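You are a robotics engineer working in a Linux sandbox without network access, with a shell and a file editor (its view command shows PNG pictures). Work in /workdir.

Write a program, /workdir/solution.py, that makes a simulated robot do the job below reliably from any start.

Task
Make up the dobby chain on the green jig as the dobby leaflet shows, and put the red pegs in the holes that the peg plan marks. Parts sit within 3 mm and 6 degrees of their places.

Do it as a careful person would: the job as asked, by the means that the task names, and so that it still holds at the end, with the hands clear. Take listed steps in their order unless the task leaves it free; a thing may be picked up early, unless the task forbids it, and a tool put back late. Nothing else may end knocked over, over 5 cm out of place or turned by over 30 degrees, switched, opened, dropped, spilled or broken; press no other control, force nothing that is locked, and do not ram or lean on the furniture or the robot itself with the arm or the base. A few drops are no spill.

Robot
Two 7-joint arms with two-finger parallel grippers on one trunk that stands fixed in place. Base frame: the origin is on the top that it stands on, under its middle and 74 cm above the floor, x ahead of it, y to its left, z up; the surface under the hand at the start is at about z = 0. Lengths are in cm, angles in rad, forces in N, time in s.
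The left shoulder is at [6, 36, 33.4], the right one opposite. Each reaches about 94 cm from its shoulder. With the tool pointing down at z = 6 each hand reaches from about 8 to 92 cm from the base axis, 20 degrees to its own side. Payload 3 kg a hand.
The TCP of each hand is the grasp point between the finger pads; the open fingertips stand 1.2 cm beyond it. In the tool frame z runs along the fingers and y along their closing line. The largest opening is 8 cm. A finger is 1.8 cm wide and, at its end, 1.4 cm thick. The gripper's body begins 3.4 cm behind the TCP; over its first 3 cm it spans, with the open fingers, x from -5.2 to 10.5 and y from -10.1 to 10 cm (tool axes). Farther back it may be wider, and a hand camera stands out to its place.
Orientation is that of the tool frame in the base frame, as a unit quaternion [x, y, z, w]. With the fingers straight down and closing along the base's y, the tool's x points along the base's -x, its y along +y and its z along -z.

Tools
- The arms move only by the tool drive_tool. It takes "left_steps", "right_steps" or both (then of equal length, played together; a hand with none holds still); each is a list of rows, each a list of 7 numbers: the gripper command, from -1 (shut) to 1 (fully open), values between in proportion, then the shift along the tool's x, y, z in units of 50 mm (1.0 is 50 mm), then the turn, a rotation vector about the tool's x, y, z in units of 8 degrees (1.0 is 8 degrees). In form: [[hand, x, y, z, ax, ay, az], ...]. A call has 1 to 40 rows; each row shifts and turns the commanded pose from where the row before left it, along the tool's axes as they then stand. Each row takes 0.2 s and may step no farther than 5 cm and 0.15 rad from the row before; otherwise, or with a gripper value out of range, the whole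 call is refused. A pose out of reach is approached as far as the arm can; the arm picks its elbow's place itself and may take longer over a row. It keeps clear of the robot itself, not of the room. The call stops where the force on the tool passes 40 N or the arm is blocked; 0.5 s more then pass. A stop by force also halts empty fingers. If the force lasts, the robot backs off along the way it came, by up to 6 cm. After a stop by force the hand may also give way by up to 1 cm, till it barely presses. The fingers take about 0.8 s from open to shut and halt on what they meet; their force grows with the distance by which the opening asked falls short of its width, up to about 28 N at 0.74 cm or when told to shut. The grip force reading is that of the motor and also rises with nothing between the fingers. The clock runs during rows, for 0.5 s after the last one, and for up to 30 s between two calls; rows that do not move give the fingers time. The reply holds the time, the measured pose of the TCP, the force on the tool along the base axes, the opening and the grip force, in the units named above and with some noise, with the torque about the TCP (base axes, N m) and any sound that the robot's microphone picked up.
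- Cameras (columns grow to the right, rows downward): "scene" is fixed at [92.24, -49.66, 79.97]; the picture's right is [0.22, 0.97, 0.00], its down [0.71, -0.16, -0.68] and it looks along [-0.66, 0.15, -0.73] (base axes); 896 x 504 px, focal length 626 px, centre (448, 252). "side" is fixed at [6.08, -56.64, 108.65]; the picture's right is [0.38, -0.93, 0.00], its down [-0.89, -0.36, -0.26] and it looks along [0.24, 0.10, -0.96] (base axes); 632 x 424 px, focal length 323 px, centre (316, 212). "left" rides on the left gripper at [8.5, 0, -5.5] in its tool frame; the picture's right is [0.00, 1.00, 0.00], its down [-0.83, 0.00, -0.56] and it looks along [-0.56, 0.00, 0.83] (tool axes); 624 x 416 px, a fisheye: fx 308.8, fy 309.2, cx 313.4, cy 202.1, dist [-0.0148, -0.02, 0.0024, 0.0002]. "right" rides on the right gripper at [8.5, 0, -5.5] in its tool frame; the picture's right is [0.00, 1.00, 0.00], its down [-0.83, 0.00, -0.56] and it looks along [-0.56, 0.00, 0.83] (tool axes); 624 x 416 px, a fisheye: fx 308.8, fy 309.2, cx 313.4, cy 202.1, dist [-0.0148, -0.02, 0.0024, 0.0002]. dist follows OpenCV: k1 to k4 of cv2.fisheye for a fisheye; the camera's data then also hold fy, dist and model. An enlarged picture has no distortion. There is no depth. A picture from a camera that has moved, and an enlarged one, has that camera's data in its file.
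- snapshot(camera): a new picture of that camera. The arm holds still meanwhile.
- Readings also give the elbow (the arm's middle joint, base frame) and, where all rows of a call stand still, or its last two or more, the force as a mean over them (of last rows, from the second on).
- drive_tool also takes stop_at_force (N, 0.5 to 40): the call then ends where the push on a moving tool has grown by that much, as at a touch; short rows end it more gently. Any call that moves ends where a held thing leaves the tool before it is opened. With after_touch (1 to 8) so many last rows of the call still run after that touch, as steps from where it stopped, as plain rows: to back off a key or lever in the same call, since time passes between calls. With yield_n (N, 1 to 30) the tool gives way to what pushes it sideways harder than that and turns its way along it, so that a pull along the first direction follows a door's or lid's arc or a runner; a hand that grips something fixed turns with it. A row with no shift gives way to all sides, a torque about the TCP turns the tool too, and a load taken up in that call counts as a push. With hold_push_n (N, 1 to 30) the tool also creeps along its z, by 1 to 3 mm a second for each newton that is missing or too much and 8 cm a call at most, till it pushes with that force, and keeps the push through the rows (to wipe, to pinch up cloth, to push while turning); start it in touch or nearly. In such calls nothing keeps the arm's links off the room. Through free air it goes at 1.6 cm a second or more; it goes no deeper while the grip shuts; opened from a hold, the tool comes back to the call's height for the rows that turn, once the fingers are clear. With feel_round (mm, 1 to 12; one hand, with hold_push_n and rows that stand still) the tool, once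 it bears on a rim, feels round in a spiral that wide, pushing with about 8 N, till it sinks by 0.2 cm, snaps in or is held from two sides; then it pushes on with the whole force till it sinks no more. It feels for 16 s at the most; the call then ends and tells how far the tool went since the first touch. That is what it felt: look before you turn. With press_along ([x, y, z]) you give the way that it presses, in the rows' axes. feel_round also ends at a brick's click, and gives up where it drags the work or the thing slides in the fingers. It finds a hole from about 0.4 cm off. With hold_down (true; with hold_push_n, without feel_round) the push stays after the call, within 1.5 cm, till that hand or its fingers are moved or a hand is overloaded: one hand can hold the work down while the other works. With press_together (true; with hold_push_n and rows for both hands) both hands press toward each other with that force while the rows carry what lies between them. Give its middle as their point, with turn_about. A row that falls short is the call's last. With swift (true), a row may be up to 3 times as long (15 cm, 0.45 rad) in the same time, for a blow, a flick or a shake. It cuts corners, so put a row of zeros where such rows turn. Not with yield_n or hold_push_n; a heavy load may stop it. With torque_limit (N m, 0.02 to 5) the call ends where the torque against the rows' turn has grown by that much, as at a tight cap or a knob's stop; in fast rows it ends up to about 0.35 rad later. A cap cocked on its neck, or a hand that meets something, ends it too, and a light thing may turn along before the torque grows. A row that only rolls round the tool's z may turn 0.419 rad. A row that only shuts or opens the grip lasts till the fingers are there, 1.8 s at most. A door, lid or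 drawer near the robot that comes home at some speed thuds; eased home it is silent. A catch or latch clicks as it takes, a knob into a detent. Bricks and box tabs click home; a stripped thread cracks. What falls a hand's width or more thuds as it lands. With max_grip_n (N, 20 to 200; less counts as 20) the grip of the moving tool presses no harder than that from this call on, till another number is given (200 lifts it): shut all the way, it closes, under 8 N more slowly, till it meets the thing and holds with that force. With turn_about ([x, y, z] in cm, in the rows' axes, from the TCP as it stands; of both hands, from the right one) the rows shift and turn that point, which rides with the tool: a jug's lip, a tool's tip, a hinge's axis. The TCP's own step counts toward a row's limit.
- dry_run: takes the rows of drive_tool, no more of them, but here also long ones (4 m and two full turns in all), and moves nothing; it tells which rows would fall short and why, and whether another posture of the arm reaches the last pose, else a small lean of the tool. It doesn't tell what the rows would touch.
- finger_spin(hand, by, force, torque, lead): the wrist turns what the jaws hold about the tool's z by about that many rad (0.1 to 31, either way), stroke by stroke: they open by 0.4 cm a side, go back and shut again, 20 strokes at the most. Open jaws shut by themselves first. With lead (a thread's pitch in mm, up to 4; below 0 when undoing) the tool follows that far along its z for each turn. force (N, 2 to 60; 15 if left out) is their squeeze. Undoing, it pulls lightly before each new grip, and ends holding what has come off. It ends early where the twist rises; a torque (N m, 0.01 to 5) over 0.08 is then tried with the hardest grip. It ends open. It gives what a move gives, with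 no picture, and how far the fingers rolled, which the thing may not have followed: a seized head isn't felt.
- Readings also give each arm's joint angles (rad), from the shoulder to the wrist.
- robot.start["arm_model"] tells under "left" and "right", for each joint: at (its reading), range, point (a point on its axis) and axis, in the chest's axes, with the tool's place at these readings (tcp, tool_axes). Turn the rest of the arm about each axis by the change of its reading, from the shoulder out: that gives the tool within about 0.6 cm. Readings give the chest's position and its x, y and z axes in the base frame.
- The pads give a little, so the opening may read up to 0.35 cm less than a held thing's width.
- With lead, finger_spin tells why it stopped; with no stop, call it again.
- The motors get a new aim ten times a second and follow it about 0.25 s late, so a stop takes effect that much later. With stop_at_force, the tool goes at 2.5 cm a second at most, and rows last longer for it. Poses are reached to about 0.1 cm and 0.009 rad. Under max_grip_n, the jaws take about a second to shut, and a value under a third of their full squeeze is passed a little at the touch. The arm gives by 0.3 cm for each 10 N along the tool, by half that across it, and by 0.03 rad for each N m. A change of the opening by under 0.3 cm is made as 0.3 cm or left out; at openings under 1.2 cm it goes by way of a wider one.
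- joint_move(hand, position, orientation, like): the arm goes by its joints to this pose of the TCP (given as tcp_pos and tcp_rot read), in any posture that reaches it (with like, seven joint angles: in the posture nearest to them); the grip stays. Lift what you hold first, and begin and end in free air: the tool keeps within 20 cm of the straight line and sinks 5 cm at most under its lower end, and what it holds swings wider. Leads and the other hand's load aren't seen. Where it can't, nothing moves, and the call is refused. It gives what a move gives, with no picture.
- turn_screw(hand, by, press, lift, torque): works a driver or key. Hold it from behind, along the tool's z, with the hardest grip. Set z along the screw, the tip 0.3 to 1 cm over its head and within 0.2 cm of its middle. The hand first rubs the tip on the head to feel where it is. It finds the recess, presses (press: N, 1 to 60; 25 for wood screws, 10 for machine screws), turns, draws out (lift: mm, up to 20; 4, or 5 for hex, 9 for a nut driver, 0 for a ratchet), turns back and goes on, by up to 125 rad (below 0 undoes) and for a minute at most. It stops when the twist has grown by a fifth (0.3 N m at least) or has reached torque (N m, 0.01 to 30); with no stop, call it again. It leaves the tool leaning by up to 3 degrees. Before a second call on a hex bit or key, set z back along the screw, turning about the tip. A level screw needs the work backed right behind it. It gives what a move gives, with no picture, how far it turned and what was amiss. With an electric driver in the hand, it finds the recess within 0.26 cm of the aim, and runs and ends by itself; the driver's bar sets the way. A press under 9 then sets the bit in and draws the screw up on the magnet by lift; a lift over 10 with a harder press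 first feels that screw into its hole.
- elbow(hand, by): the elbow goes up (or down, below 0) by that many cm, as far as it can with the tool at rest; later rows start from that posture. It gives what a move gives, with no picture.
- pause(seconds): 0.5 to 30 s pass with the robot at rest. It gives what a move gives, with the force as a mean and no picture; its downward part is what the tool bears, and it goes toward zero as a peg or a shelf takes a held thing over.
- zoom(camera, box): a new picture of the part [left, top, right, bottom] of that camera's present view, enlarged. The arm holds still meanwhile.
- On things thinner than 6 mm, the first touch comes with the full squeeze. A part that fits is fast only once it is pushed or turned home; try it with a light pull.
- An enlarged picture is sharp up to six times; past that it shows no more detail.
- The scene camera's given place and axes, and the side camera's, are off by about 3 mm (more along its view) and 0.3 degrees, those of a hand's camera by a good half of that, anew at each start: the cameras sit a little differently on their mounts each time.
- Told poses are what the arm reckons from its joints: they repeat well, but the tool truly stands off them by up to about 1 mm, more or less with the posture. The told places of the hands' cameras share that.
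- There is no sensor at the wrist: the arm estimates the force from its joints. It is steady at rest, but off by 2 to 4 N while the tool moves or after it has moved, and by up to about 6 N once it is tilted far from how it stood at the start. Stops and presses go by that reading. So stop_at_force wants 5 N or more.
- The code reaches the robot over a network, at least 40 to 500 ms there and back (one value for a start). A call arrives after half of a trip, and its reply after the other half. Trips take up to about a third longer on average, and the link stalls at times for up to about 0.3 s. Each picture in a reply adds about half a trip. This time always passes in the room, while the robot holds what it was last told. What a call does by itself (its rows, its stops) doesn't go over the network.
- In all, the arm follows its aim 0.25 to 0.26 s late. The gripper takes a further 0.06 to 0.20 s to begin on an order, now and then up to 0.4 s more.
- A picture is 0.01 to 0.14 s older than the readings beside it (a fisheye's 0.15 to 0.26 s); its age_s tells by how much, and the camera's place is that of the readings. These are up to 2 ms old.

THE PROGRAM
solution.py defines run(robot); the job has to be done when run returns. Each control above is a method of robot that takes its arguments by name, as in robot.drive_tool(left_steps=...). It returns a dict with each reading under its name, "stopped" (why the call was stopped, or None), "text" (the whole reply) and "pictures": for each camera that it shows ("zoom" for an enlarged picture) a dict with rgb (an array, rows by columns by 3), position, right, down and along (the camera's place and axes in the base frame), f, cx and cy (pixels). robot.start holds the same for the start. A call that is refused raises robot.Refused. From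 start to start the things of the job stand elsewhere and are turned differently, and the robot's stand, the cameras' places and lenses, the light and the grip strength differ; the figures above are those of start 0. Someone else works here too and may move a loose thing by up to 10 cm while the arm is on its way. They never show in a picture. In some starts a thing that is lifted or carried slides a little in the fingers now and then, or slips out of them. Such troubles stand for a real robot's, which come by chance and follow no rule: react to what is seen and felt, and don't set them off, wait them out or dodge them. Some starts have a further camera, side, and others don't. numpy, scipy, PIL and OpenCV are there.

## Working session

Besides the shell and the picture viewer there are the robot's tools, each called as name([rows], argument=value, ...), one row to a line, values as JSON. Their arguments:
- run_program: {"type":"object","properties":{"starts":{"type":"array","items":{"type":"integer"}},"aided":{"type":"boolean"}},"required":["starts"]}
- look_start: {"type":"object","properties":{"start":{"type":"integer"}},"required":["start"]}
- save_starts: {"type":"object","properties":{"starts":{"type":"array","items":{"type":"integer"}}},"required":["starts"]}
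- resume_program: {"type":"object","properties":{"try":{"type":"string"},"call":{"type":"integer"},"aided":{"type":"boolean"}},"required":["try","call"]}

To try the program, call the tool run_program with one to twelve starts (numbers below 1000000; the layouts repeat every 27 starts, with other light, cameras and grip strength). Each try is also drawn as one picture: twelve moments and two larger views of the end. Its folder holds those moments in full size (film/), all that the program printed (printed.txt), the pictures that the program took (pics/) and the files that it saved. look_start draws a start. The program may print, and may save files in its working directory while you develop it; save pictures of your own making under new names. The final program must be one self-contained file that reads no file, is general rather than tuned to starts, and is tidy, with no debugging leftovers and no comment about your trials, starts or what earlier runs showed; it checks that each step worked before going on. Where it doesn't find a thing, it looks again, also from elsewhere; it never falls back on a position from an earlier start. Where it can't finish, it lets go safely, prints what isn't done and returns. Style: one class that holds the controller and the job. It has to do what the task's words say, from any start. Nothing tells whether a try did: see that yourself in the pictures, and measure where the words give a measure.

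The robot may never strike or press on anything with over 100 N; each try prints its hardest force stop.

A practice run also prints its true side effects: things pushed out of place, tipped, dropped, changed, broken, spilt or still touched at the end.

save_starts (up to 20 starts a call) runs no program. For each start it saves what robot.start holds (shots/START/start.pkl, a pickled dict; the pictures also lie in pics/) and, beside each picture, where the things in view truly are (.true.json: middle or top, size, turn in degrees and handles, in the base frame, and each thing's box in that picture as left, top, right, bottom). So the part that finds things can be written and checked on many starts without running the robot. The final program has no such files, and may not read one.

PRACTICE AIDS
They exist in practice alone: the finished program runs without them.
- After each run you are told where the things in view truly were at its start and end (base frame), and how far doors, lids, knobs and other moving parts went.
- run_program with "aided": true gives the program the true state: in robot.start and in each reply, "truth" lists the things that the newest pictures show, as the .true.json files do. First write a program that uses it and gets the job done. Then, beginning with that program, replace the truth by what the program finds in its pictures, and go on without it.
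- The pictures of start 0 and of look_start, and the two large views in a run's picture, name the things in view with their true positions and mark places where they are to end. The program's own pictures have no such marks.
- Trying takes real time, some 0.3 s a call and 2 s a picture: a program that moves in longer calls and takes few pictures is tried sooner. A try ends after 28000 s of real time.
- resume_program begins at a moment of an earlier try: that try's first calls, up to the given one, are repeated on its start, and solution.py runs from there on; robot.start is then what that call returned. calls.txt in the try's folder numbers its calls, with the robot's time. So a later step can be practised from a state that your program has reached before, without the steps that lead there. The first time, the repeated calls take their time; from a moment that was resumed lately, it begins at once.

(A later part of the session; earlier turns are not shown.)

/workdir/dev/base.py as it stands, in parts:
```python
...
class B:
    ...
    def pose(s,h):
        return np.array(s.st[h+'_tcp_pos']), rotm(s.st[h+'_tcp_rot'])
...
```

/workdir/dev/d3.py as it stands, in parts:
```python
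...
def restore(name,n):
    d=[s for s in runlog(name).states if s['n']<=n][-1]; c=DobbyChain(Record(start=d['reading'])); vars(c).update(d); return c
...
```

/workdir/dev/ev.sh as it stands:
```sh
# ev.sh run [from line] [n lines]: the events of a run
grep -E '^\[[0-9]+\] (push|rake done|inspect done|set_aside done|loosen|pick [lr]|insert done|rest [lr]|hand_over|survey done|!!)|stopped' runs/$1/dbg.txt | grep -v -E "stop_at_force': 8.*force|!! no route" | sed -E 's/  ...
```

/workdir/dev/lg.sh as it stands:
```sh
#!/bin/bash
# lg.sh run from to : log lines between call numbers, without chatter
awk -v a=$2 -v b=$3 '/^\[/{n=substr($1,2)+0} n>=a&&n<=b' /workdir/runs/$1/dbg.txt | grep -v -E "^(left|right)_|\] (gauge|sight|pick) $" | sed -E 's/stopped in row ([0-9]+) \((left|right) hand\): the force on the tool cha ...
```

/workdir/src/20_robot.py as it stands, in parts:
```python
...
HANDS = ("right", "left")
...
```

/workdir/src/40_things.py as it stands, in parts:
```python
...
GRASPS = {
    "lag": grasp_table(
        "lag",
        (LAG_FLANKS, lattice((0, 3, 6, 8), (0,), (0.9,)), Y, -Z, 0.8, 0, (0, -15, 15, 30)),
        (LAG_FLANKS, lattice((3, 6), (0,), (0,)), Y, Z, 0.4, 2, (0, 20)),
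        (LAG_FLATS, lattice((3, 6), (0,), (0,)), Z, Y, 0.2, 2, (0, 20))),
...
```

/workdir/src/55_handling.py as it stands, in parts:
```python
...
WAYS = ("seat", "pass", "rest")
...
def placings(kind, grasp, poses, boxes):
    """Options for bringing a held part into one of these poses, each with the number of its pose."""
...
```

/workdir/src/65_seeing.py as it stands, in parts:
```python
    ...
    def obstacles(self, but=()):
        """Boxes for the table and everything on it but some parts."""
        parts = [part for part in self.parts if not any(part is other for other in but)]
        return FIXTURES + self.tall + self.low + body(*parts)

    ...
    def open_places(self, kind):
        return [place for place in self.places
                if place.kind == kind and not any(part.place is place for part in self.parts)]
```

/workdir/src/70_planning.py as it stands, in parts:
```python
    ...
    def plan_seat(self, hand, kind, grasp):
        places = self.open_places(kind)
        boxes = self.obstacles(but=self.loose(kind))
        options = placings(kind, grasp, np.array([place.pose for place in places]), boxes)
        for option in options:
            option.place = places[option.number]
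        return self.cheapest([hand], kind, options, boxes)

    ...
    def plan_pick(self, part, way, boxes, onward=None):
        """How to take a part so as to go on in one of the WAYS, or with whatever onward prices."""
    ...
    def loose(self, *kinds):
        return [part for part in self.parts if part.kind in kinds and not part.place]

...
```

run_program(starts=[2026,2027,2028,2029,2030,2031,2032,2033,2034,2035,2036,2039], aided=true)

```text
start 2026: the program ran to its end; ended at 1337 s after 871 calls; force stops 0; side effects: none; picture: runs/035_start2026/film.png
truly, at the start (base frame, cm): dobby lag middle [28.5, 24.2, 0.9], turned 10.0 degrees; dobby lag middle [32.4, 31.6, 0.9], turned 6.0 degrees; dobby lag middle [33.5, 37.2, 0.9], turned 0.0 degrees; dobby lag middle [23.6, 43.2, 0.9], turned -175.0 degrees; brass link middle [19.8, -2.4, 0.6], turned 32.0 degrees; brass link middle [27.0, -37.1, 1.1], turned -58.0 degrees; brass link middle [30.9, -32.5, 1.1], turned -94.0 degrees; brass link middle [31.5, -7.4, 0.6], turned 29.0 degrees; brass link middle [50.9, -24.3, 1.1], turned -41.0 degrees; brass link middle [51.0, -4.8, 1.1], turned 179.0 degrees; dobby peg middle [41.7, -7.8, 0.6], turned -4.0 degrees; dobby peg middle [44.3, 1.0, 1.8], turned -56.0 degrees; dobby peg middle [15.1, 6.9, 1.8], turned 131.0 degrees; dobby peg middle [8.4, -8.8, 1.8], turned 136.0 degrees; dobby peg middle [16.4, -5.6, 1.8], turned 104.0 degrees; dobby peg middle [47.1, 4.7, 1.8], turned -4.0 degrees
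truly, at the end (base frame, cm): dobby lag middle [40.1, 7.0, 2.7], turned 90.0 degrees; dobby lag middle [31.3, 7.0, 2.7], turned -90.0 degrees; dobby lag middle [35.7, 7.0, 2.7], turned -90.0 degrees; dobby lag middle [26.9, 7.0, 2.7], turned 90.0 degrees; brass link middle [33.4, 16.6, 3.4], turned -89.0 degrees; brass link middle [37.9, -2.6, 3.4], turned 91.0 degrees; brass link middle [29.1, -2.6, 3.4], turned -90.0 degrees; brass link middle [29.1, 16.6, 3.4], turned 90.0 degrees; brass link middle [33.5, -2.6, 3.4], turned -90.0 degrees; brass link middle [37.9, 16.6, 3.4], turned -90.0 degrees; dobby peg middle [26.9, 13.9, 4.0], turned 64.0 degrees; dobby peg middle [40.0, 5.7, 4.0], turned -116.0 degrees; dobby peg middle [26.9, 11.1, 4.0], turned 116.0 degrees; dobby peg middle [26.9, 2.8, 4.0], turned -73.0 degrees; dobby peg middle [31.2, 8.4, 4.0], turned 134.0 degrees; dobby peg middle [40.0, 14.1, 4.0], turned -35.0 degrees
The chain is made up and pegged.
calls 871 time 1336.7 cpu 245 stops [] feel_round:6 refused:0 no route:0 ] hand_over:3 ] push done:0 ] survey done:2

start 2027: the program ran to its end; ended at 2327 s after 1384 calls; force stops 0; side effects: none; picture: runs/035_start2027/film.png
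truly, at the start (base frame, cm): dobby lag middle [34.3, 24.9, 0.9], turned 0.0 degrees; dobby lag middle [33.3, 29.9, 0.9], turned 0.0 degrees; dobby lag middle [35.8, 34.6, 0.9], turned -2.0 degrees; dobby lag middle [22.6, 43.3, 0.9], turned -171.0 degrees; brass link middle [36.8, -42.0, 1.1], turned 138.0 degrees; brass link middle [49.7, -19.1, 1.1], turned 1.0 degrees; brass link middle [31.1, -34.7, 1.1], turned 148.0 degrees; brass link middle [6.7, -13.2, 1.1], turned -36.0 degrees; brass link middle [26.0, -39.8, 1.1], turned -21.0 degrees; brass link middle [43.5, -7.4, 1.1], turned 65.0 degrees; dobby peg middle [12.1, -23.0, 1.8], turned 84.0 degrees; dobby peg middle [9.8, 2.4, 1.8], turned 73.0 degrees; dobby peg middle [21.4, 13.1, 1.8], turned -164.0 degrees; dobby peg middle [25.2, -34.2, 1.8], turned 26.0 degrees; dobby peg middle [20.5, -8.6, 1.8], turned 140.0 degrees; dobby peg middle [48.6, 1.0, 1.8], turned -43.0 degrees
truly, at the end (base frame, cm): dobby lag middle [35.7, 7.0, 2.7], turned -90.0 degrees; dobby lag middle [31.3, 7.0, 2.7], turned 90.0 degrees; dobby lag middle [40.1, 7.0, 2.7], turned -90.0 degrees; dobby lag middle [26.9, 7.0, 2.7], turned 90.0 degrees; brass link middle [29.1, -2.6, 3.4], turned 89.0 degrees; brass link middle [33.5, 16.6, 3.4], turned -90.0 degrees; brass link middle [33.5, -2.6, 3.4], turned -90.0 degrees; brass link middle [29.1, 16.6, 3.4], turned -91.0 degrees; brass link middle [37.8, -2.6, 3.4], turned 90.0 degrees; brass link middle [37.8, 16.6, 3.4], turned 90.0 degrees; dobby peg middle [35.6, 0.0, 4.0], turned 143.0 degrees; dobby peg middle [26.9, 2.8, 4.0], turned 73.0 degrees; dobby peg middle [35.6, 5.6, 4.0], turned -179.0 degrees; dobby peg middle [26.9, 11.2, 4.0], turned -34.0 degrees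; dobby peg middle [31.3, 8.3, 4.0], turned 140.0 degrees; dobby peg middle [35.6, 8.4, 4.0], turned -51.0 degrees
Setback: the right arm was stopped on its way.
Setback: the left hand closed on 0.0 cm instead of a link.
Setback: the left hand closed on 0.8 cm instead of a link.
Setback: a link is no longer where it was seen.
The chain is made up and pegged.
calls 1384 time 2326.4 cpu 460 stops [(290, 'stopped (right hand): the held thing left the tool')] feel_round:0 refused:4 no route:0 ] hand_over:6 ] push done:0 ] survey done:6

start 2028: the program ran to its end; ended at 3943 s after 2444 calls; force stops 0; side effects: none; picture: runs/035_start2028/film.png
truly, at the start (base frame, cm): dobby lag middle [27.5, 29.4, 0.9], turned 167.0 degrees; dobby lag middle [31.2, 36.4, 0.9], turned 1.0 degrees; dobby lag middle [32.5, 41.4, 0.9], turned -3.0 degrees; dobby lag middle [26.3, 48.4, 0.9], turned 0.0 degrees; brass link middle [24.0, -34.8, 1.1], turned -106.0 degrees; brass link middle [13.0, -13.3, 1.1], turned 16.0 degrees; brass link middle [30.7, -31.8, 1.1], turned -173.0 degrees; brass link middle [40.1, 0.5, 1.1], turned -83.0 degrees; brass link middle [42.6, -31.3, 1.1], turned 48.0 degrees; brass link middle [45.1, 4.3, 1.1], turned 176.0 degrees; dobby peg middle [34.2, -15.6, 0.6], turned -78.0 degrees; dobby peg middle [43.2, 20.7, 1.8], turned -147.0 degrees; dobby peg middle [32.6, -3.9, 1.8], turned 19.0 degrees; dobby peg middle [10.3, -20.4, 1.8], turned -2.0 degrees; dobby peg middle [40.9, 15.1, 0.6], turned 85.0 degrees; dobby peg middle [16.3, 11.1, 1.8], turned -14.0 degrees
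truly, at the end (base frame, cm): dobby lag middle [30.7, 12.0, 2.7], turned -90.0 degrees; dobby lag middle [26.3, 12.0, 2.7], turned -90.0 degrees; dobby lag middle [35.1, 12.0, 2.7], turned -90.0 degrees; dobby lag middle [21.9, 11.9, 2.7], turned -90.0 degrees; brass link middle [32.8, 2.4, 3.4], turned -89.0 degrees; brass link middle [32.9, 21.6, 3.4], turned 91.0 degrees; brass link middle [28.5, 21.5, 3.4], turned 90.0 degrees; brass link middle [28.5, 2.4, 3.4], turned -89.0 degrees; brass link middle [24.1, 21.5, 3.4], turned 90.0 degrees; brass link middle [24.0, 2.4, 3.4], turned 91.0 degrees; dobby peg middle [42.6, 1.2, 0.6], turned -2.0 degrees; dobby peg middle [30.6, 10.6, 4.0], turned -177.0 degrees; dobby peg middle [35.0, 10.7, 4.0], turned 35.0 degrees; dobby peg middle [26.3, 16.2, 4.0], turned -38.0 degrees; dobby peg middle [21.8, 7.7, 4.0], turned -147.0 degrees; dobby peg middle [21.8, 16.1, 4.0], turned -14.0 degrees
Setback: a lag slipped out of the left hand.
Setback: the right hand closed on 0.0 cm instead of a lag.
Setback: the left arm was stopped on its way.
Setback: the right arm was stopped on its way.
Not done, still to be placed: 1 peg(s)
calls 2444 time 3942.9 cpu 1092 stops [(212, 'stopped in row 3 (left hand): the held thing left '), (687, 'stopped (left hand): the held thing left the tool;'), (1054, 'stopped (right hand): the held thing left the tool')] feel_round:3 refused:1 no route:0 ] hand_over:5 ] push done:1 ] survey done:13

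start 2029: the program ran to its end; ended at 1584 s after 927 calls; force stops 0; side effects: none; picture: runs/035_start2029/film.png
truly, at the start (base frame, cm): dobby lag middle [47.2, -34.9, 0.9], turned 98.0 degrees; dobby lag middle [39.8, -12.3, 0.9], turned 23.0 degrees; dobby lag middle [33.5, -2.8, 0.9], turned 0.0 degrees; dobby lag middle [10.9, -11.2, 0.9], turned 177.0 degrees; brass link middle [24.9, -76.5, 1.1], turned -173.0 degrees; brass link middle [13.8, -54.1, 1.1], turned 86.0 degrees; brass link middle [37.0, -75.6, 1.1], turned -114.0 degrees; brass link middle [18.6, -44.6, 1.1], turned -154.0 degrees; brass link middle [46.5, -74.0, 1.1], turned 137.0 degrees; brass link middle [37.1, -49.0, 1.1], turned 92.0 degrees; dobby peg middle [13.7, -66.4, 1.8], turned 50.0 degrees; dobby peg middle [25.4, -48.7, 1.8], turned -92.0 degrees; dobby peg middle [17.0, -22.9, 1.8], turned 76.0 degrees; dobby peg middle [20.5, -24.2, 1.8], turned -105.0 degrees; dobby peg middle [46.4, -62.7, 1.8], turned -48.0 degrees; dobby peg middle [30.5, -73.9, 1.8], turned -123.0 degrees
truly, at the end (base frame, cm): dobby lag middle [31.3, -33.0, 2.7], turned 90.0 degrees; dobby lag middle [40.1, -33.0, 2.7], turned 90.0 degrees; dobby lag middle [35.7, -33.1, 2.7], turned -90.0 degrees; dobby lag middle [26.9, -33.0, 2.7], turned -90.0 degrees; brass link middle [37.9, -23.4, 3.4], turned -89.0 degrees; brass link middle [29.0, -23.4, 3.4], turned 91.0 degrees; brass link middle [33.4, -42.6, 3.4], turned -91.0 degrees; brass link middle [37.8, -42.6, 3.4], turned -89.0 degrees; brass link middle [33.4, -23.4, 3.4], turned 88.0 degrees; brass link middle [29.0, -42.6, 3.4], turned 91.0 degrees; dobby peg middle [40.1, -34.4, 4.0], turned 125.0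 degrees; dobby peg middle [35.6, -34.5, 4.0], turned 13.0 degrees; dobby peg middle [40.1, -26.0, 4.0], turned 91.0 degrees; dobby peg middle [26.9, -28.8, 4.0], turned -88.0 degrees; dobby peg middle [31.2, -31.5, 4.0], turned -92.0 degrees; dobby peg middle [31.2, -28.8, 4.0], turned -77.0 degrees
Setback: the right hand closed on 0.0 cm instead of a link.
The chain is made up and pegged.
calls 927 time 1583.6 cpu 287 stops [] feel_round:4 refused:9 no route:0 ] hand_over:3 ] push done:0 ] survey done:3

start 2030: the program ran to its end; ended at 1748 s after 1018 calls; force stops 1, the hardest at 40 N; side effects: none; picture: runs/035_start2030/film.png
truly, at the start (base frame, cm): dobby lag middle [36.4, 27.6, 0.9], turned -16.0 degrees; dobby lag middle [29.8, 36.6, 0.9], turned -8.0 degrees; dobby lag middle [33.0, 42.5, 0.9], turned 1.0 degrees; dobby lag middle [24.8, 47.8, 0.9], turned -5.0 degrees; brass link middle [9.7, 1.2, 1.1], turned 0.0 degrees; brass link middle [25.6, -31.8, 1.1], turned -87.0 degrees; brass link middle [44.3, 8.0, 1.1], turned -158.0 degrees; brass link middle [48.5, -10.0, 1.1], turned 150.0 degrees; brass link middle [46.5, -2.3, 1.1], turned 129.0 degrees; brass link middle [18.4, -2.4, 1.1], turned 144.0 degrees; dobby peg middle [39.6, -1.3, 1.8], turned 40.0 degrees; dobby peg middle [5.9, -6.2, 1.8], turned 88.0 degrees; dobby peg middle [26.4, -1.4, 1.8], turned 159.0 degrees; dobby peg middle [5.1, -12.1, 1.8], turned -94.0 degrees; dobby peg middle [15.1, 4.7, 1.8], turned 104.0 degrees; dobby peg middle [12.4, -18.7, 1.8], turned -6.0 degrees
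truly, at the end (base frame, cm): dobby lag middle [40.1, 12.0, 2.7], turned 90.0 degrees; dobby lag middle [31.3, 12.0, 2.7], turned 90.0 degrees; dobby lag middle [26.9, 12.0, 2.7], turned -90.0 degrees; dobby lag middle [35.7, 12.0, 2.7], turned -90.0 degrees; brass link middle [29.0, 21.6, 3.4], turned 90.0 degrees; brass link middle [37.9, 21.6, 3.4], turned -91.0 degrees; brass link middle [29.0, 2.4, 3.4], turned -91.0 degrees; brass link middle [37.8, 2.5, 3.4], turned -91.0 degrees; brass link middle [33.4, 2.4, 3.4], turned 91.0 degrees; brass link middle [33.4, 21.6, 3.4], turned 91.0 degrees; dobby peg middle [26.9, 16.1, 4.0], turned 95.0 degrees; dobby peg middle [35.7, 5.1, 4.0], turned -152.0 degrees; dobby peg middle [35.6, 13.4, 4.0], turned 129.0 degrees; dobby peg middle [40.1, 19.0, 4.0], turned -79.0 degrees; dobby peg middle [26.9, 18.9, 4.0], turned 104.0 degrees; dobby peg middle [40.0, 10.7, 4.0], turned 54.0 degrees
Setback: the left hand was stopped on its way.
Setback: the right arm was stopped on its way.
The chain is made up and pegged.
calls 1018 time 1747.5 cpu 350 stops [(358, 'stopped (right hand): the held thing left the tool')] feel_round:1 refused:1 no route:0 ] hand_over:2 ] push done:1 ] survey done:4

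start 2031: the program ran to its end; ended at 2090 s after 1018 calls; force stops 0; side effects: none; picture: runs/035_start2031/film.png
truly, at the start (base frame, cm): dobby lag middle [37.1, 24.9, 0.9], turned 8.0 degrees; dobby lag middle [31.9, 31.9, 0.9], turned -1.0 degrees; dobby lag middle [30.7, 38.5, 0.9], turned -3.0 degrees; dobby lag middle [39.9, 44.4, 0.9], turned 4.0 degrees; brass link middle [39.3, -7.7, 0.6], turned -52.0 degrees; brass link middle [35.3, -21.3, 1.1], turned 80.0 degrees; brass link middle [41.1, -33.3, 1.1], turned -92.0 degrees; brass link middle [15.8, 3.0, 1.1], turned 40.0 degrees; brass link middle [31.0, -39.2, 1.1], turned 26.0 degrees; brass link middle [44.9, -0.2, 1.1], turned 160.0 degrees; dobby peg middle [43.7, -6.5, 1.8], turned -9.0 degrees; dobby peg middle [49.7, -24.7, 1.8], turned 64.0 degrees; dobby peg middle [34.3, -7.1, 2.1], turned -144.0 degrees; dobby peg middle [23.6, -34.7, 1.8], turned -10.0 degrees; dobby peg middle [35.0, -38.8, 1.8], turned -58.0 degrees; dobby peg middle [16.9, -6.2, 1.8], turned -141.0 degrees
truly, at the end (base frame, cm): dobby lag middle [35.7, 7.0, 2.7], turned -90.0 degrees; dobby lag middle [26.9, 7.0, 2.7], turned -90.0 degrees; dobby lag middle [31.3, 7.0, 2.7], turned -90.0 degrees; dobby lag middle [40.1, 7.0, 2.7], turned -90.0 degrees; brass link middle [29.1, 16.6, 3.4], turned 90.0 degrees; brass link middle [29.1, -2.6, 3.4], turned 91.0 degrees; brass link middle [33.4, 16.7, 3.4], turned -91.0 degrees; brass link middle [37.9, 16.6, 3.4], turned 90.0 degrees; brass link middle [37.8, -2.6, 3.4], turned 90.0 degrees; brass link middle [33.5, -2.5, 3.4], turned -90.0 degrees; dobby peg middle [31.2, 8.5, 4.0], turned -9.0 degrees; dobby peg middle [35.6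, 8.4, 4.0], turned 108.0 degrees; dobby peg middle [26.9, 11.2, 4.0], turned -175.0 degrees; dobby peg middle [35.7, 0.1, 4.0], turned 50.0 degrees; dobby peg middle [31.2, 11.3, 4.0], turned 2.0 degrees; dobby peg middle [35.6, 5.7, 4.0], turned -111.0 degrees
Setback: the right hand was stopped on its way.
Setback: the left hand closed on 0.0 cm instead of a link.
The chain is made up and pegged.
calls 1018 time 2089.3 cpu 376 stops [] feel_round:2 refused:0 no route:0 ] hand_over:2 ] push done:0 ] survey done:4

start 2032: the program ran to its end; ended at 1486 s after 989 calls; force stops 0; side effects: none; picture: runs/035_start2032/film.png
truly, at the start (base frame, cm): dobby lag middle [33.9, 25.0, 0.9], turned -1.0 degrees; dobby lag middle [38.6, 31.4, 0.9], turned 5.0 degrees; dobby lag middle [33.5, 37.2, 0.9], turned 0.0 degrees; dobby lag middle [26.1, 43.3, 0.9], turned 9.0 degrees; brass link middle [16.0, 0.3, 1.1], turned 127.0 degrees; brass link middle [47.8, -9.5, 1.1], turned 16.0 degrees; brass link middle [37.8, -39.4, 1.1], turned -92.0 degrees; brass link middle [52.9, -34.2, 1.1], turned -7.0 degrees; brass link middle [41.5, -7.4, 1.1], turned 145.0 degrees; brass link middle [29.2, -37.0, 1.1], turned 128.0 degrees; dobby peg middle [13.3, -8.7, 1.8], turned 55.0 degrees; dobby peg middle [49.6, -22.1, 1.8], turned -96.0 degrees; dobby peg middle [43.7, 8.5, 1.8], turned -40.0 degrees; dobby peg middle [30.9, -8.1, 1.8], turned 153.0 degrees; dobby peg middle [12.7, -25.3, 0.6], turned -33.0 degrees; dobby peg middle [18.8, -20.8, 1.8], turned -24.0 degrees
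truly, at the end (base frame, cm): dobby lag middle [40.1, 7.0, 2.7], turned 90.0 degrees; dobby lag middle [31.3, 7.0, 2.7], turned -90.0 degrees; dobby lag middle [26.9, 7.0, 2.7], turned -90.0 degrees; dobby lag middle [35.7, 7.0, 2.7], turned -90.0 degrees; brass link middle [33.4, -2.5, 3.4], turned -89.0 degrees; brass link middle [37.9, 16.6, 3.4], turned 89.0 degrees; brass link middle [33.4, 16.6, 3.4], turned -90.0 degrees; brass link middle [29.0, -2.5, 3.4], turned 90.0 degrees; brass link middle [29.1, 16.7, 3.4], turned 90.0 degrees; brass link middle [37.9, -2.6, 3.4], turned -91.0 degrees; dobby peg middle [31.2, 8.4, 4.0], turned 86.0 degrees; dobby peg middle [31.3, 11.2, 4.0], turned -50.0 degrees; dobby peg middle [35.6, 8.5, 4.0], turned -84.0 degrees; dobby peg middle [35.6, 5.7, 4.0], turned 168.0 degrees; dobby peg middle [40.0, 5.6, 4.0], turned -166.0 degrees; dobby peg middle [26.8, 2.9, 4.0], turned -9.0 degrees
Setback: a peg is no longer where it was seen.
The chain is made up and pegged.
calls 989 time 1485.7 cpu 294 stops [] feel_round:4 refused:0 no route:0 ] hand_over:3 ] push done:2 ] survey done:3

start 2033: the program ran to its end; ended at 1441 s after 879 calls; force stops 0; side effects: none; picture: runs/035_start2033/film.png
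truly, at the start (base frame, cm): dobby lag middle [35.8, 25.1, 0.9], turned 1.0 degrees; dobby lag middle [35.3, 32.1, 0.9], turned 1.0 degrees; dobby lag middle [36.2, 36.9, 0.9], turned -1.0 degrees; dobby lag middle [36.9, 45.7, 0.9], turned 5.0 degrees; brass link middle [40.1, -36.7, 1.1], turned -55.0 degrees; brass link middle [16.7, 6.0, 1.1], turned -168.0 degrees; brass link middle [43.0, -21.6, 1.1], turned 85.0 degrees; brass link middle [13.0, -10.4, 1.1], turned 24.0 degrees; brass link middle [12.0, -23.4, 1.1], turned -166.0 degrees; brass link middle [33.5, -37.3, 1.1], turned 98.0 degrees; dobby peg middle [18.8, 14.8, 0.6], turned -92.0 degrees; dobby peg middle [17.0, -18.4, 1.8], turned 57.0 degrees; dobby peg middle [45.0, -1.1, 0.6], turned 83.0 degrees; dobby peg middle [46.1, 7.2, 1.8], turned 137.0 degrees; dobby peg middle [50.0, 1.7, 1.8], turned 5.0 degrees; dobby peg middle [14.9, -28.5, 1.8], turned -140.0 degrees
truly, at the end (base frame, cm): dobby lag middle [26.9, 7.0, 2.7], turned 90.0 degrees; dobby lag middle [35.7, 7.0, 2.7], turned 90.0 degrees; dobby lag middle [40.1, 7.0, 2.7], turned -90.0 degrees; dobby lag middle [31.3, 7.0, 2.7], turned -90.0 degrees; brass link middle [29.1, 16.6, 3.4], turned 90.0 degrees; brass link middle [33.4, -2.6, 3.4], turned 90.0 degrees; brass link middle [29.0, -2.6, 3.4], turned 91.0 degrees; brass link middle [33.4, 16.6, 3.4], turned -91.0 degrees; brass link middle [37.9, -2.6, 3.4], turned -91.0 degrees; brass link middle [37.9, 16.6, 3.4], turned 91.0 degrees; dobby peg middle [26.9, 14.0, 4.0], turned -38.0 degrees; dobby peg middle [35.6, 8.4, 4.0], turned 72.0 degrees; dobby peg middle [35.6, 0.0, 4.0], turned 99.0 degrees; dobby peg middle [40.0, 14.1, 4.0], turned 137.0 degrees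; dobby peg middle [31.2, 8.4, 4.0], turned -40.0 degrees; dobby peg middle [35.7, 5.5, 4.0], turned 134.0 degrees
Setback: the right hand closed on 0.0 cm instead of a link.
The chain is made up and pegged.
calls 879 time 1441.2 cpu 316 stops [] feel_round:3 refused:0 no route:0 ] hand_over:2 ] push done:0 ] survey done:3

start 2034: the program ran to its end; ended at 1838 s after 1013 calls; force stops 0; side effects: none; picture: runs/035_start2034/film.png
truly, at the start (base frame, cm): dobby lag middle [22.8, -16.3, 0.9], turned 20.0 degrees; dobby lag middle [37.6, -7.2, 0.9], turned 0.0 degrees; dobby lag middle [33.5, -2.8, 0.9], turned 0.0 degrees; dobby lag middle [31.6, 5.4, 0.9], turned 2.0 degrees; brass link middle [46.1, -40.4, 1.1], turned -19.0 degrees; brass link middle [49.8, -68.8, 1.1], turned -9.0 degrees; brass link middle [31.8, -75.3, 1.1], turned 7.0 degrees; brass link middle [33.5, -49.4, 1.1], turned 54.0 degrees; brass link middle [23.7, -59.6, 1.1], turned 88.0 degrees; brass link middle [44.7, -46.7, 1.1], turned 127.0 degrees; dobby peg middle [13.6, -53.4, 1.8], turned 3.0 degrees; dobby peg middle [13.9, -49.1, 1.8], turned -36.0 degrees; dobby peg middle [35.4, -79.9, 1.8], turned -42.0 degrees; dobby peg middle [28.5, -46.2, 1.8], turned -23.0 degrees; dobby peg middle [49.8, -43.8, 1.8], turned 6.0 degrees; dobby peg middle [25.9, -76.1, 1.8], turned 128.0 degrees
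truly, at the end (base frame, cm): dobby lag middle [26.9, -33.0, 2.7], turned 90.0 degrees; dobby lag middle [31.3, -33.0, 2.7], turned -90.0 degrees; dobby lag middle [40.1, -33.0, 2.7], turned -90.0 degrees; dobby lag middle [35.7, -33.0, 2.7], turned -90.0 degrees; brass link middle [33.4, -42.6, 3.4], turned 88.0 degrees; brass link middle [37.9, -42.6, 3.4], turned 91.0 degrees; brass link middle [37.9, -23.4, 3.4], turned 90.0 degrees; brass link middle [29.1, -42.6, 3.4], turned -89.0 degrees; brass link middle [29.1, -23.4, 3.4], turned -90.0 degrees; brass link middle [33.5, -23.4, 3.4], turned 90.0 degrees; dobby peg middle [40.2, -34.4, 4.0], turned 64.0 degrees; dobby peg middle [31.3, -28.8, 4.0], turned 69.0 degrees; dobby peg middle [26.8, -25.9, 4.0], turned 33.0 degrees; dobby peg middle [40.2, -26.1, 4.0], turned 68.0 degrees; dobby peg middle [31.3, -31.6, 4.0], turned -99.0 degrees; dobby peg middle [26.8, -37.1, 4.0], turned 142.0 degrees
Setback: a link is no longer where it was seen.
Setback: a link does not sit in its place.
The chain is made up and pegged.
calls 1013 time 1837.6 cpu 362 stops [] feel_round:1 refused:7 no route:0 ] hand_over:5 ] push done:0 ] survey done:4

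start 2035: the program ran to its end; ended at 1161 s after 790 calls; force stops 0; side effects: none; picture: runs/035_start2035/film.png
truly, at the start (base frame, cm): dobby lag middle [37.9, 26.4, 0.9], turned 4.0 degrees; dobby lag middle [33.5, 31.6, 0.9], turned 0.0 degrees; dobby lag middle [30.8, 38.4, 0.9], turned -1.0 degrees; dobby lag middle [36.5, 43.3, 0.9], turned 0.0 degrees; brass link middle [46.5, -3.6, 1.1], turned 110.0 degrees; brass link middle [4.7, -19.3, 1.1], turned 157.0 degrees; brass link middle [31.2, -33.8, 1.1], turned -81.0 degrees; brass link middle [52.8, -36.6, 1.1], turned -160.0 degrees; brass link middle [20.5, -0.1, 1.1], turned 136.0 degrees; brass link middle [51.4, -22.7, 1.1], turned -155.0 degrees; dobby peg middle [8.9, -7.5, 1.8], turned 55.0 degrees; dobby peg middle [38.1, -34.5, 1.8], turned -139.0 degrees; dobby peg middle [48.3, 12.3, 1.8], turned 8.0 degrees; dobby peg middle [39.4, -43.2, 1.8], turned -67.0 degrees; dobby peg middle [13.7, 0.7, 1.8], turned -22.0 degrees; dobby peg middle [13.7, 13.0, 1.8], turned -13.0 degrees
truly, at the end (base frame, cm): dobby lag middle [40.1, 7.0, 2.7], turned -90.0 degrees; dobby lag middle [26.9, 7.0, 2.7], turned -90.0 degrees; dobby lag middle [35.7, 7.0, 2.7], turned -90.0 degrees; dobby lag middle [31.3, 7.1, 2.7], turned -90.0 degrees; brass link middle [29.1, -2.6, 3.4], turned 90.0 degrees; brass link middle [33.5, 16.6, 3.4], turned -91.0 degrees; brass link middle [37.9, -2.6, 3.4], turned -89.0 degrees; brass link middle [33.5, -2.6, 3.4], turned -91.0 degrees; brass link middle [37.8, 16.6, 3.4], turned 91.0 degrees; brass link middle [29.1, 16.7, 3.4], turned -90.0 degrees; dobby peg middle [31.2, 11.2, 4.0], turned 115.0 degrees; dobby peg middle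 [35.7, 8.4, 4.0], turned -79.0 degrees; dobby peg middle [40.0, 5.7, 4.0], turned -7.0 degrees; dobby peg middle [26.9, 11.2, 4.0], turned -7.0 degrees; dobby peg middle [31.2, 8.5, 4.0], turned 68.0 degrees; dobby peg middle [26.9, 14.0, 4.0], turned -28.0 degrees
The chain is made up and pegged.
calls 790 time 1161.0 cpu 208 stops [] feel_round:4 refused:0 no route:0 ] hand_over:1 ] push done:0 ] survey done:2

start 2036: the program ran to its end; ended at 1323 s after 855 calls; force stops 0; side effects: none; picture: runs/035_start2036/film.png
truly, at the start (base frame, cm): dobby lag middle [35.8, -23.7, 0.9], turned 5.0 degrees; dobby lag middle [34.1, -18.1, 0.9], turned 2.0 degrees; dobby lag middle [36.9, -12.5, 0.9], turned -2.0 degrees; dobby lag middle [34.2, -6.3, 0.9], turned -177.0 degrees; brass link middle [23.8, -57.2, 1.1], turned -100.0 degrees; brass link middle [45.1, -52.6, 0.6], turned -36.0 degrees; brass link middle [19.9, -56.1, 1.1], turned -97.0 degrees; brass link middle [36.8, -90.9, 1.1], turned -95.0 degrees; brass link middle [12.2, -71.5, 1.1], turned 164.0 degrees; brass link middle [14.5, -80.2, 1.1], turned 102.0 degrees; dobby peg middle [15.0, -49.6, 1.8], turned 158.0 degrees; dobby peg middle [37.1, -57.0, 1.8], turned -93.0 degrees; dobby peg middle [18.8, -31.9, 0.6], turned 87.0 degrees; dobby peg middle [16.7, -59.9, 1.8], turned -165.0 degrees; dobby peg middle [15.6, -65.3, 1.8], turned -179.0 degrees; dobby peg middle [35.8, -70.6, 1.8], turned 171.0 degrees
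truly, at the end (base frame, cm): dobby lag middle [40.1, -43.0, 2.7], turned -90.0 degrees; dobby lag middle [31.3, -43.0, 2.7], turned -90.0 degrees; dobby lag middle [26.9, -43.0, 2.7], turned -90.0 degrees; dobby lag middle [35.7, -43.0, 2.7], turned 90.0 degrees; brass link middle [33.4, -33.4, 3.4], turned -90.0 degrees; brass link middle [29.0, -52.6, 3.4], turned 91.0 degrees; brass link middle [29.1, -33.4, 3.4], turned 91.0 degrees; brass link middle [33.4, -52.5, 3.4], turned -89.0 degrees; brass link middle [37.9, -33.4, 3.4], turned -92.0 degrees; brass link middle [37.9, -52.6, 3.4], turned -91.0 degrees; dobby peg middle [40.1, -44.5, 4.0], turned -127.0 degrees; dobby peg middle [40.1, -36.1, 4.0], turned -4.0 degrees; dobby peg middle [26.9, -36.0, 4.0], turned -88.0 degrees; dobby peg middle [35.7, -49.9, 4.0], turned -165.0 degrees; dobby peg middle [35.6, -44.4, 4.0], turned -119.0 degrees; dobby peg middle [35.7, -41.5, 4.0], turned -159.0 degrees
The chain is made up and pegged.
calls 855 time 1323.2 cpu 265 stops [] feel_round:2 refused:11 no route:0 ] hand_over:3 ] push done:0 ] survey done:2

start 2039: the program ran to its end; ended at 1956 s after 1118 calls; force stops 0; side effects: none; picture: runs/035_start2039/film.png
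truly, at the start (base frame, cm): dobby lag middle [37.2, 14.9, 0.9], turned -4.0 degrees; dobby lag middle [22.2, 21.5, 0.9], turned -175.0 degrees; dobby lag middle [34.8, 27.6, 0.9], turned 0.0 degrees; dobby lag middle [33.9, 32.8, 0.9], turned 1.0 degrees; brass link middle [25.9, -46.8, 1.1], turned 89.0 degrees; brass link middle [20.6, -8.7, 1.1], turned 30.0 degrees; brass link middle [9.5, -21.1, 1.1], turned -169.0 degrees; brass link middle [51.9, -38.2, 1.1], turned -180.0 degrees; brass link middle [40.8, -45.4, 1.1], turned 42.0 degrees; brass link middle [46.7, -9.1, 1.1], turned -44.0 degrees; dobby peg middle [46.6, -50.3, 1.8], turned -137.0 degrees; dobby peg middle [28.7, -43.3, 1.8], turned 17.0 degrees; dobby peg middle [44.0, -2.9, 1.8], turned 160.0 degrees; dobby peg middle [50.7, -23.0, 1.8], turned -67.0 degrees; dobby peg middle [20.8, -15.0, 1.8], turned 42.0 degrees; dobby peg middle [42.1, -17.3, 1.8], turned -90.0 degrees
truly, at the end (base frame, cm): dobby lag middle [35.7, -3.0, 2.7], turned 90.0 degrees; dobby lag middle [31.3, -3.0, 2.7], turned -90.0 degrees; dobby lag middle [40.1, -3.0, 2.7], turned 90.0 degrees; dobby lag middle [26.9, -3.0, 2.7], turned 90.0 degrees; brass link middle [33.4, 6.6, 3.4], turned -91.0 degrees; brass link middle [37.9, -12.6, 3.4], turned -89.0 degrees; brass link middle [29.0, -12.6, 3.4], turned -90.0 degrees; brass link middle [29.0, 6.7, 3.4], turned 90.0 degrees; brass link middle [33.4, -12.6, 3.4], turned 90.0 degrees; brass link middle [37.8, 6.6, 3.4], turned -89.0 degrees; dobby peg middle [35.7, -10.1, 4.0], turned 95.0 degrees; dobby peg middle [35.7, -4.5, 4.0], turned 77.0 degrees; dobby peg middle [31.2, 1.3, 4.0], turned 131.0 degrees; dobby peg middle [26.9, 4.0, 4.0], turned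 -22.0 degrees; dobby peg middle [40.0, -4.3, 4.0], turned 72.0 degrees; dobby peg middle [26.8, -7.1, 4.0], turned -90.0 degrees
Setback: the right arm was stopped on its way.
Setback: a link slipped out of the right hand.
Setback: a peg slipped out of the right hand.
Setback: the right arm was stopped on its way.
The chain is made up and pegged.
calls 1118 time 1955.9 cpu 443 stops [(254, 'stopped (right hand): the held thing left the tool'), (361, 'stopped in row 3 (right hand): the held thing left'), (860, 'stopped in row 3 (right hand): the held thing left')] feel_round:0 refused:0 no route:0 ] hand_over:3 ] push done:0 ] survey done:6
```

```bash
cd /workdir; grep -E '^\[[0-9]+\] (push|loosen [lp]|rake [lp]|set_aside [lp]|survey done|!! (pick|push|insert|rest|make))' runs/035_start2028/dbg.txt | sed -E 's/ +/ /g; s/\[ /[/g; s/ \]/]/g' | cut -c1-110 | tail -22; grep -E 'inspect done' runs/035_start2028/dbg.txt | tail -4 | cut -c1-170; echo; grep -B3 -A2 'passed its limit' runs/035_start2030/dbg.txt | sed -E 's/ +/ /g' | cut -c1-190
```

```text
[157] survey done 90.9s 
[157] set_aside peg [34.28 -15.59 0.6] z[-0.98 -0.21 0.] yaw-167.9
[157] loosen peg [34.28 -15.59 0.6] z[-0.98 -0.21 0.] yaw-167.9
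[157] push left draw [8. -0.28 0.] cost 2.0 tool [26.5 -16.06 1.45] z[0. 0. -1.] yaw88.0
[174] push done 2.2s [41.71 -16.25 0.6] z[-1. 0.06 0.] yaw176.3
[215] !! pick a lag slipped out of the left hand
[286] survey done 59.5s 
[397] survey done 42.2s 
[687] !! insert the left arm was stopped on its way
[761] survey done 51.8s 
[1054] !! insert the right arm was stopped on its way
[1125] survey done 49.6s 
[1284] survey done 55.4s 
[1432] survey done 67.2s 
[1588] survey done 52.2s 
[1742] survey done 51.2s 
[1888] survey done 60.3s 
[2032] survey done 52.7s 
[2181] survey done 61.8s 
[2329] survey done 61.6s 
[2357] inspect done 2.4s [42.56  7.34  0.6 ] z[0. 1. 0.] yaw89.9 sure  | err [0.06 0.04 0.  ] tyaw -2.0 ttilt 90
[2384] inspect done 1.5s [42.63  1.35  0.6 ] z[0.01 1.   0.  ] yaw89.5 sure  | err [0.03 0.05 0.  ] tyaw -2.0 ttilt 90
[2411] inspect done 2.3s [42.66  7.28  0.6 ] z[-0.  1.  0.] yaw90.3 sure  | err [0.06 0.08 0.  ] tyaw -2.0 ttilt 90
[2440] inspect done 2.4s [42.68  1.26  0.6 ] z[0.01 1.   0.  ] yaw89.7 sure  | err [0.08 0.06 0.  ] tyaw -2.0 ttilt 90

[570] joint right 0 [25.14 4.54 12.54] w 0.61 F [-0.5 1.2 5. ] t 1003.3 
[571] joint right 0 [17.33 14.92 10.2 ] w 0.61 F [-0.3 0.1 2.6] t 1004.6 
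[572] drive right 6 {'stop_at_force': 10} [17.36 14.94 5.11] w 0.61 F [1.2 0.4 3.6] t 1007.3 
[573] drive right 16 {'stop_at_force': 6} [17.34 14.99 1.26] w 0.61 F [0.5 0.1 4.2] t 1011.5 stopped in row 16 (right hand): the force on the tool passed its limit at 40 N (the readings are 
[574] drive right 1 [17.34 14.99 1.26] w 1.58 F [0.5 0.4 3.6] t 1012.6 
[575] drive right 3 [17.37 14.97 5.07] w 1.58 F [0.4 2.7 4.8] t 1014.0 
```

```bash
cd /workdir && dev/ev.sh 035_start2028 0 400 150 | grep -v 'drive' | awk '{n=substr($1,2)+0} n>=1125 && n<=1440' | head -24; echo; dev/lg.sh 035_start2028 1284 1316 150 | grep -v -E 'fit |joint|SEATED' | head -24; echo; dev/lg.sh 035_start2030 545 573 170 | grep -v -E 'joint' | tail -14
```

```text
[1125] inspect done [33.22 35.68 0.6] z[-0.38 -0.92 0.] yaw-112.6 sure | err [0.02 0.08 0.] tyaw 152.0 ttilt 90
[1125] survey done 
[1125] pick right w1.2 pitch44 gap0.84 tool [32.72 34.47 1.62] z[0.28 0.66 -0.69] yaw67.4
[1140] rest right
[1157] inspect done [12.41 8.76 0.6] z[0. 1. 0.] yaw89.9 sure | err [0.01 -0.04 0.] tyaw -2.0 ttilt 90
[1157] pick right w3.6 pitch90 gap0.99 tool [12.26 8.76 1.57] z[-0.09 0. -1.] yaw179.9
[1168] rest right
[1185] inspect done [42.56 1.21 0.6] z[0.01 1. 0.] yaw89.6 sure | err [-0.04 0.01 0.] tyaw -2.0 ttilt 90
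[1185] pick left w3.6 pitch90 gap0.99 tool [42.41 1.21 1.57] z[-0.09 0. -1.] yaw179.6
[1201] rest left
[1217] inspect done [42.45 7.33 0.6] z[-0.03 1. 0.] yaw91.6 sure | err [0.05 0.03 0.] tyaw 0.0 ttilt 90
[1217] pick left w3.6 pitch90 gap0.99 tool [42.3 7.33 1.57] z[-0.09 -0. -1.] yaw-178.4
[1229] rest left
[1245] inspect done [42.59 1.4 0.6] z[-0.01 1. 0.] yaw90.5 sure | err [0.09 0. 0.] tyaw -1.0 ttilt 90
[1284] survey done 
[1284] pick left w3.6 pitch90 gap0.99 tool [42.44 1.4 1.57] z[-0.09 -0. -1.] yaw-179.5
[1296] rest left
[1312] inspect done [42.58 7.44 0.6] z[-0. 1. 0.] yaw90.0 sure | err [0.08 0.04 0.] tyaw -2.0 ttilt 90
[1312] pick left w3.6 pitch90 gap0.99 tool [42.43 7.44 1.57] z[-0.09 -0. -1.] yaw-180.0
[1323] rest left
[1339] inspect done [42.52 1.31 0.6] z[0. 1. 0.] yaw89.9 sure | err [0.02 0.01 0.] tyaw -2.0 ttilt 90
[1339] pick left w3.6 pitch90 gap0.99 tool [42.37 1.31 1.57] z[-0.09 0. -1.] yaw179.9
[1350] rest left
[1366] inspect done [42.59 7.32 0.6] z[0.01 1. 0.] yaw89.5 sure | err [0.09 0.02 0.] tyaw -2.0 ttilt 90

[1284] blind_spot_views done 7.2s 4
[1284] survey done 55.4s 
 peg [42.59 1.4 0.6 ] z[-0.01 1. 0. ] yaw90.5 
[1284] next_pick peg
[1284] next_pick done 2.7s [42.59 1.4 0.6 ] z[-0.01 1. 0. ] yaw90.5 left w3.6 pitch90 gap0.99 tool [42.44 1.4 1.57] z[-0.09 -0. -1. ] yaw-179.5
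[1284] pick left w3.6 pitch90 gap0.99 tool [42.44 1.4 1.57] z[-0.09 -0. -1. ] yaw-179.5
[1289] drive left 1 [42.47 1.36 10.28] w 4.9 F [-0.3 1.1 -0.1] t 2114.8 
[1290] drive left 2 [42.4 1.37 5.3 ] w 4.9 F [-0.1 0.2 -1.3] t 2115.8 
[1291] drive left 10 {'stop_at_force': 8} [42.48 1.31 1.62] w 4.9 F [-0.9 1. -0.3] t 2118.3 
[1292] drive left 1 [42.48 1.31 1.62] w 3.51 F [-0.9 1.1 -0.2] t 2120.0 
[1293] drive left 3 [42.43 1.4 5.37] w 3.51 F [-1.4 -0.2 -0.3] t 2121.2 
[1294] drive left 4 [42.49 1.44 10.3 ] w 3.51 F [-0.7 1.1 -1.9] t 2122.7 
[1296] gauge done 0.1s tool in part [-0.82 -0.07 0.01] z[ 1. 0.09 -0.01] yaw94.9
[1296] rest left
[1298] drive left 6 {'stop_at_force': 10} [42.48 7.22 5.25] w 3.49 F [-0.6 1.3 -1.5] t 2128.4 
[1299] drive left 16 {'stop_at_force': 6} [42.47 7.41 1.73] w 3.49 F [ 0.1 1.2 -1.2] t 2132.1 TOUCH r16
[1300] drive left 1 [42.47 7.41 1.72] w 4.5 F [ 0.2 1.1 -1.8] t 2133.1 
[1301] drive left 3 [42.48 7.22 5.2 ] w 4.5 F [ 0.8 0.9 -1.2] t 2134.2 
[1302] drive left 4 [42.48 7.31 10.29] w 4.5 F [-0.4 0.8 -2.2] t 2135.6 
[1302] inspect peg [42.41 7.4 0.6 ] z[-0. 1. 0.] yaw90.0
[1304] drive left 1 [42.92 7.33 13.84] w 8.0 F [-1. 3.2 -1.3] t 2138.1 
[1312] inspect done 2.0s [42.58 7.44 0.6 ] z[-0. 1. 0.] yaw90.0 sure | err [0.08 0.04 0. ] tyaw -2.0 ttilt 90
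[1312] rest done 2.3s 
[1312] next_pick peg

[565] drive right 1 [39.82 -1.85 1.33] w 0.61 F [-1.8 1.7 4. ] t 996.7 
[566] drive right 3 [39.78 -1.91 5.11] w 0.61 F [-0.1 0.9 4. ] t 998.0 
[567] drive right 4 [39.94 -1.86 10.29] w 0.61 F [-0.5 0.1 2.8] t 999.6 
[569] fit peg q0.32 n59 moved [ 0.12 -0.27 -0.01] [1.66 0.11 0.02] | err [-0.01 0.31 -0.15] tyaw 9.0 ttilt 88
[569] fit peg q0.34 n59 moved [ 0.11 -0.2 -0.05] [7.38 0.49 0.08] | err [-0.02 0.37 -0.19] tyaw 9.0 ttilt 88
[569] fit peg q0.21 n60 moved [-0.03 0.02 0.31] [0.23 0.02 0. ] | err [-0.18 1.16 -1.11] tyaw 9.0 ttilt 88
[569] fit peg q0.36 n66 moved [ 0.1 -0.25 0.56] [1.71 0.11 0.02] | err [-0.02 0.45 -0.2 ] tyaw 9.0 ttilt 88
[569] fit peg q0.37 n39 moved [ 0.15 -0.67 -0.34] [-2.13 -0.14 -0.02] | err [ 0.01 -0. 0.14] tyaw 9.0 ttilt 88
[569] fit peg q0.05 n36 moved [-0.04 0.09 0.21] [-0.54 -0.04 -0.01] | err [-0.22 1.17 1.37] tyaw 9.0 ttilt 88
[569] fit peg q0.36 n54 moved [ 0.02 -0.35 0.19] [9.2 0.61 0.1 ] | err [ 0.03 -0.36 0.34] tyaw 9.0 ttilt 88
[569] gauge done 0.2s tool in part [-0.68 -0.12 -2.07] z[ 1. -0. -0.04] yaw3.7
[569] rest right
[572] drive right 6 {'stop_at_force': 10} [17.36 14.94 5.11] w 0.61 F [1.2 0.4 3.6] t 1007.3 
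[573] drive right 16 {'stop_at_force': 6} [17.34 14.99 1.26] w 0.61 F [0.5 0.1 4.2] t 1011.5 stopped in row 16 (right hand): the force on the tool passed its limit at 40 
```

```bash
cd /workdir && cat > dev/p9.py <<'E'
exec(open('/workdir/dev/d3.py').read())
np.set_printoptions(precision=2,suppress=True,linewidth=200)
name,n=sys.argv[1].split(':'); c=restore(name,int(n)); kind='peg'
print('open',[p.pose[:3,3] for p in c.open_places(kind)])
print('seated',[tuple(p.pose[:2,3].round(1).tolist()) for p in c.parts if p.kind==kind and p.place])
boxes=c.obstacles(but=c.loose(kind))
for g in GRASPS[kind]:
    if g.pose[2,2]<-0.5:
        o=placings(kind,g,np.array([p.pose for p in c.open_places(kind)]),boxes)
        print(f'w{g.width:.1f} p{g.pitch} at{g.pose[:3,3]} options {len(o)}',[bool(c.plan_seat(h,kind,g)) for h in HANDS])
part=c.loose(kind)[0]
for way in WAYS:
    c.known={}; st=c.plan_pick(part,way,c.obstacles(but=[part])); print(way, st and (st.hand,st.grasp.width,st.grasp.pitch,round(st.price,1)))
E
python3 dev/p9.py 035_start2028:1284
```

```text
open [array([26.22, 13.41,  4.  ])]
seated [(35.0, 19.0), (21.8, 16.2), (35.0, 10.6), (21.8, 7.8), (26.2, 16.2), (21.8, 19.0), (30.6, 13.4), (30.6, 5.0), (30.6, 10.6)]
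w1.2 p0 at[0.  0.  1.5] options 16 [True, True]
w1.2 p15 at[0.08 0.   1.69] options 18 [True, True]
w1.2 p-20 at[-0.1   0.    1.74] options 18 [True, True]
w1.2 p-30 at[-0.15  0.    1.79] options 11 [True, True]
w1.2 p30 at[0.15 0.   1.79] options 16 [True, True]
w1.2 p0 at[0.  0.  2.1] options 16 [True, True]
w1.2 p42 at[0.2  0.   1.79] options 12 [True, True]
w1.2 p20 at[0.1  0.   2.34] options 18 [True, True]
w1.2 p38 at[-1.04  0.    1.28] options 0 [False, False]
w1.2 p49 at[0.23 0.   1.77] options 12 [True, True]
w1.2 p46 at[-1.02  0.    1.32] options 2 [True, True]
w1.2 p54 at[0.24 0.   1.73] options 8 [True, True]
w1.2 p40 at[0.19 0.   2.4 ] options 24 [True, True]
w1.2 p54 at[-0.97  0.    1.34] options 7 [True, True]
w1.2 p40 at[-1.04  0.   -0.11] options 0 [False, False]
w1.2 p50 at[-1.    0.   -0.07] options 0 [False, False]
w0.7 p40 at[-1.04  0.   -1.41] options 0 [False, False]
seat None
pass ('left', np.float64(3.6), 20, np.float64(13.6))
rest ('left', np.float64(3.6), 0, np.float64(8.9))
```

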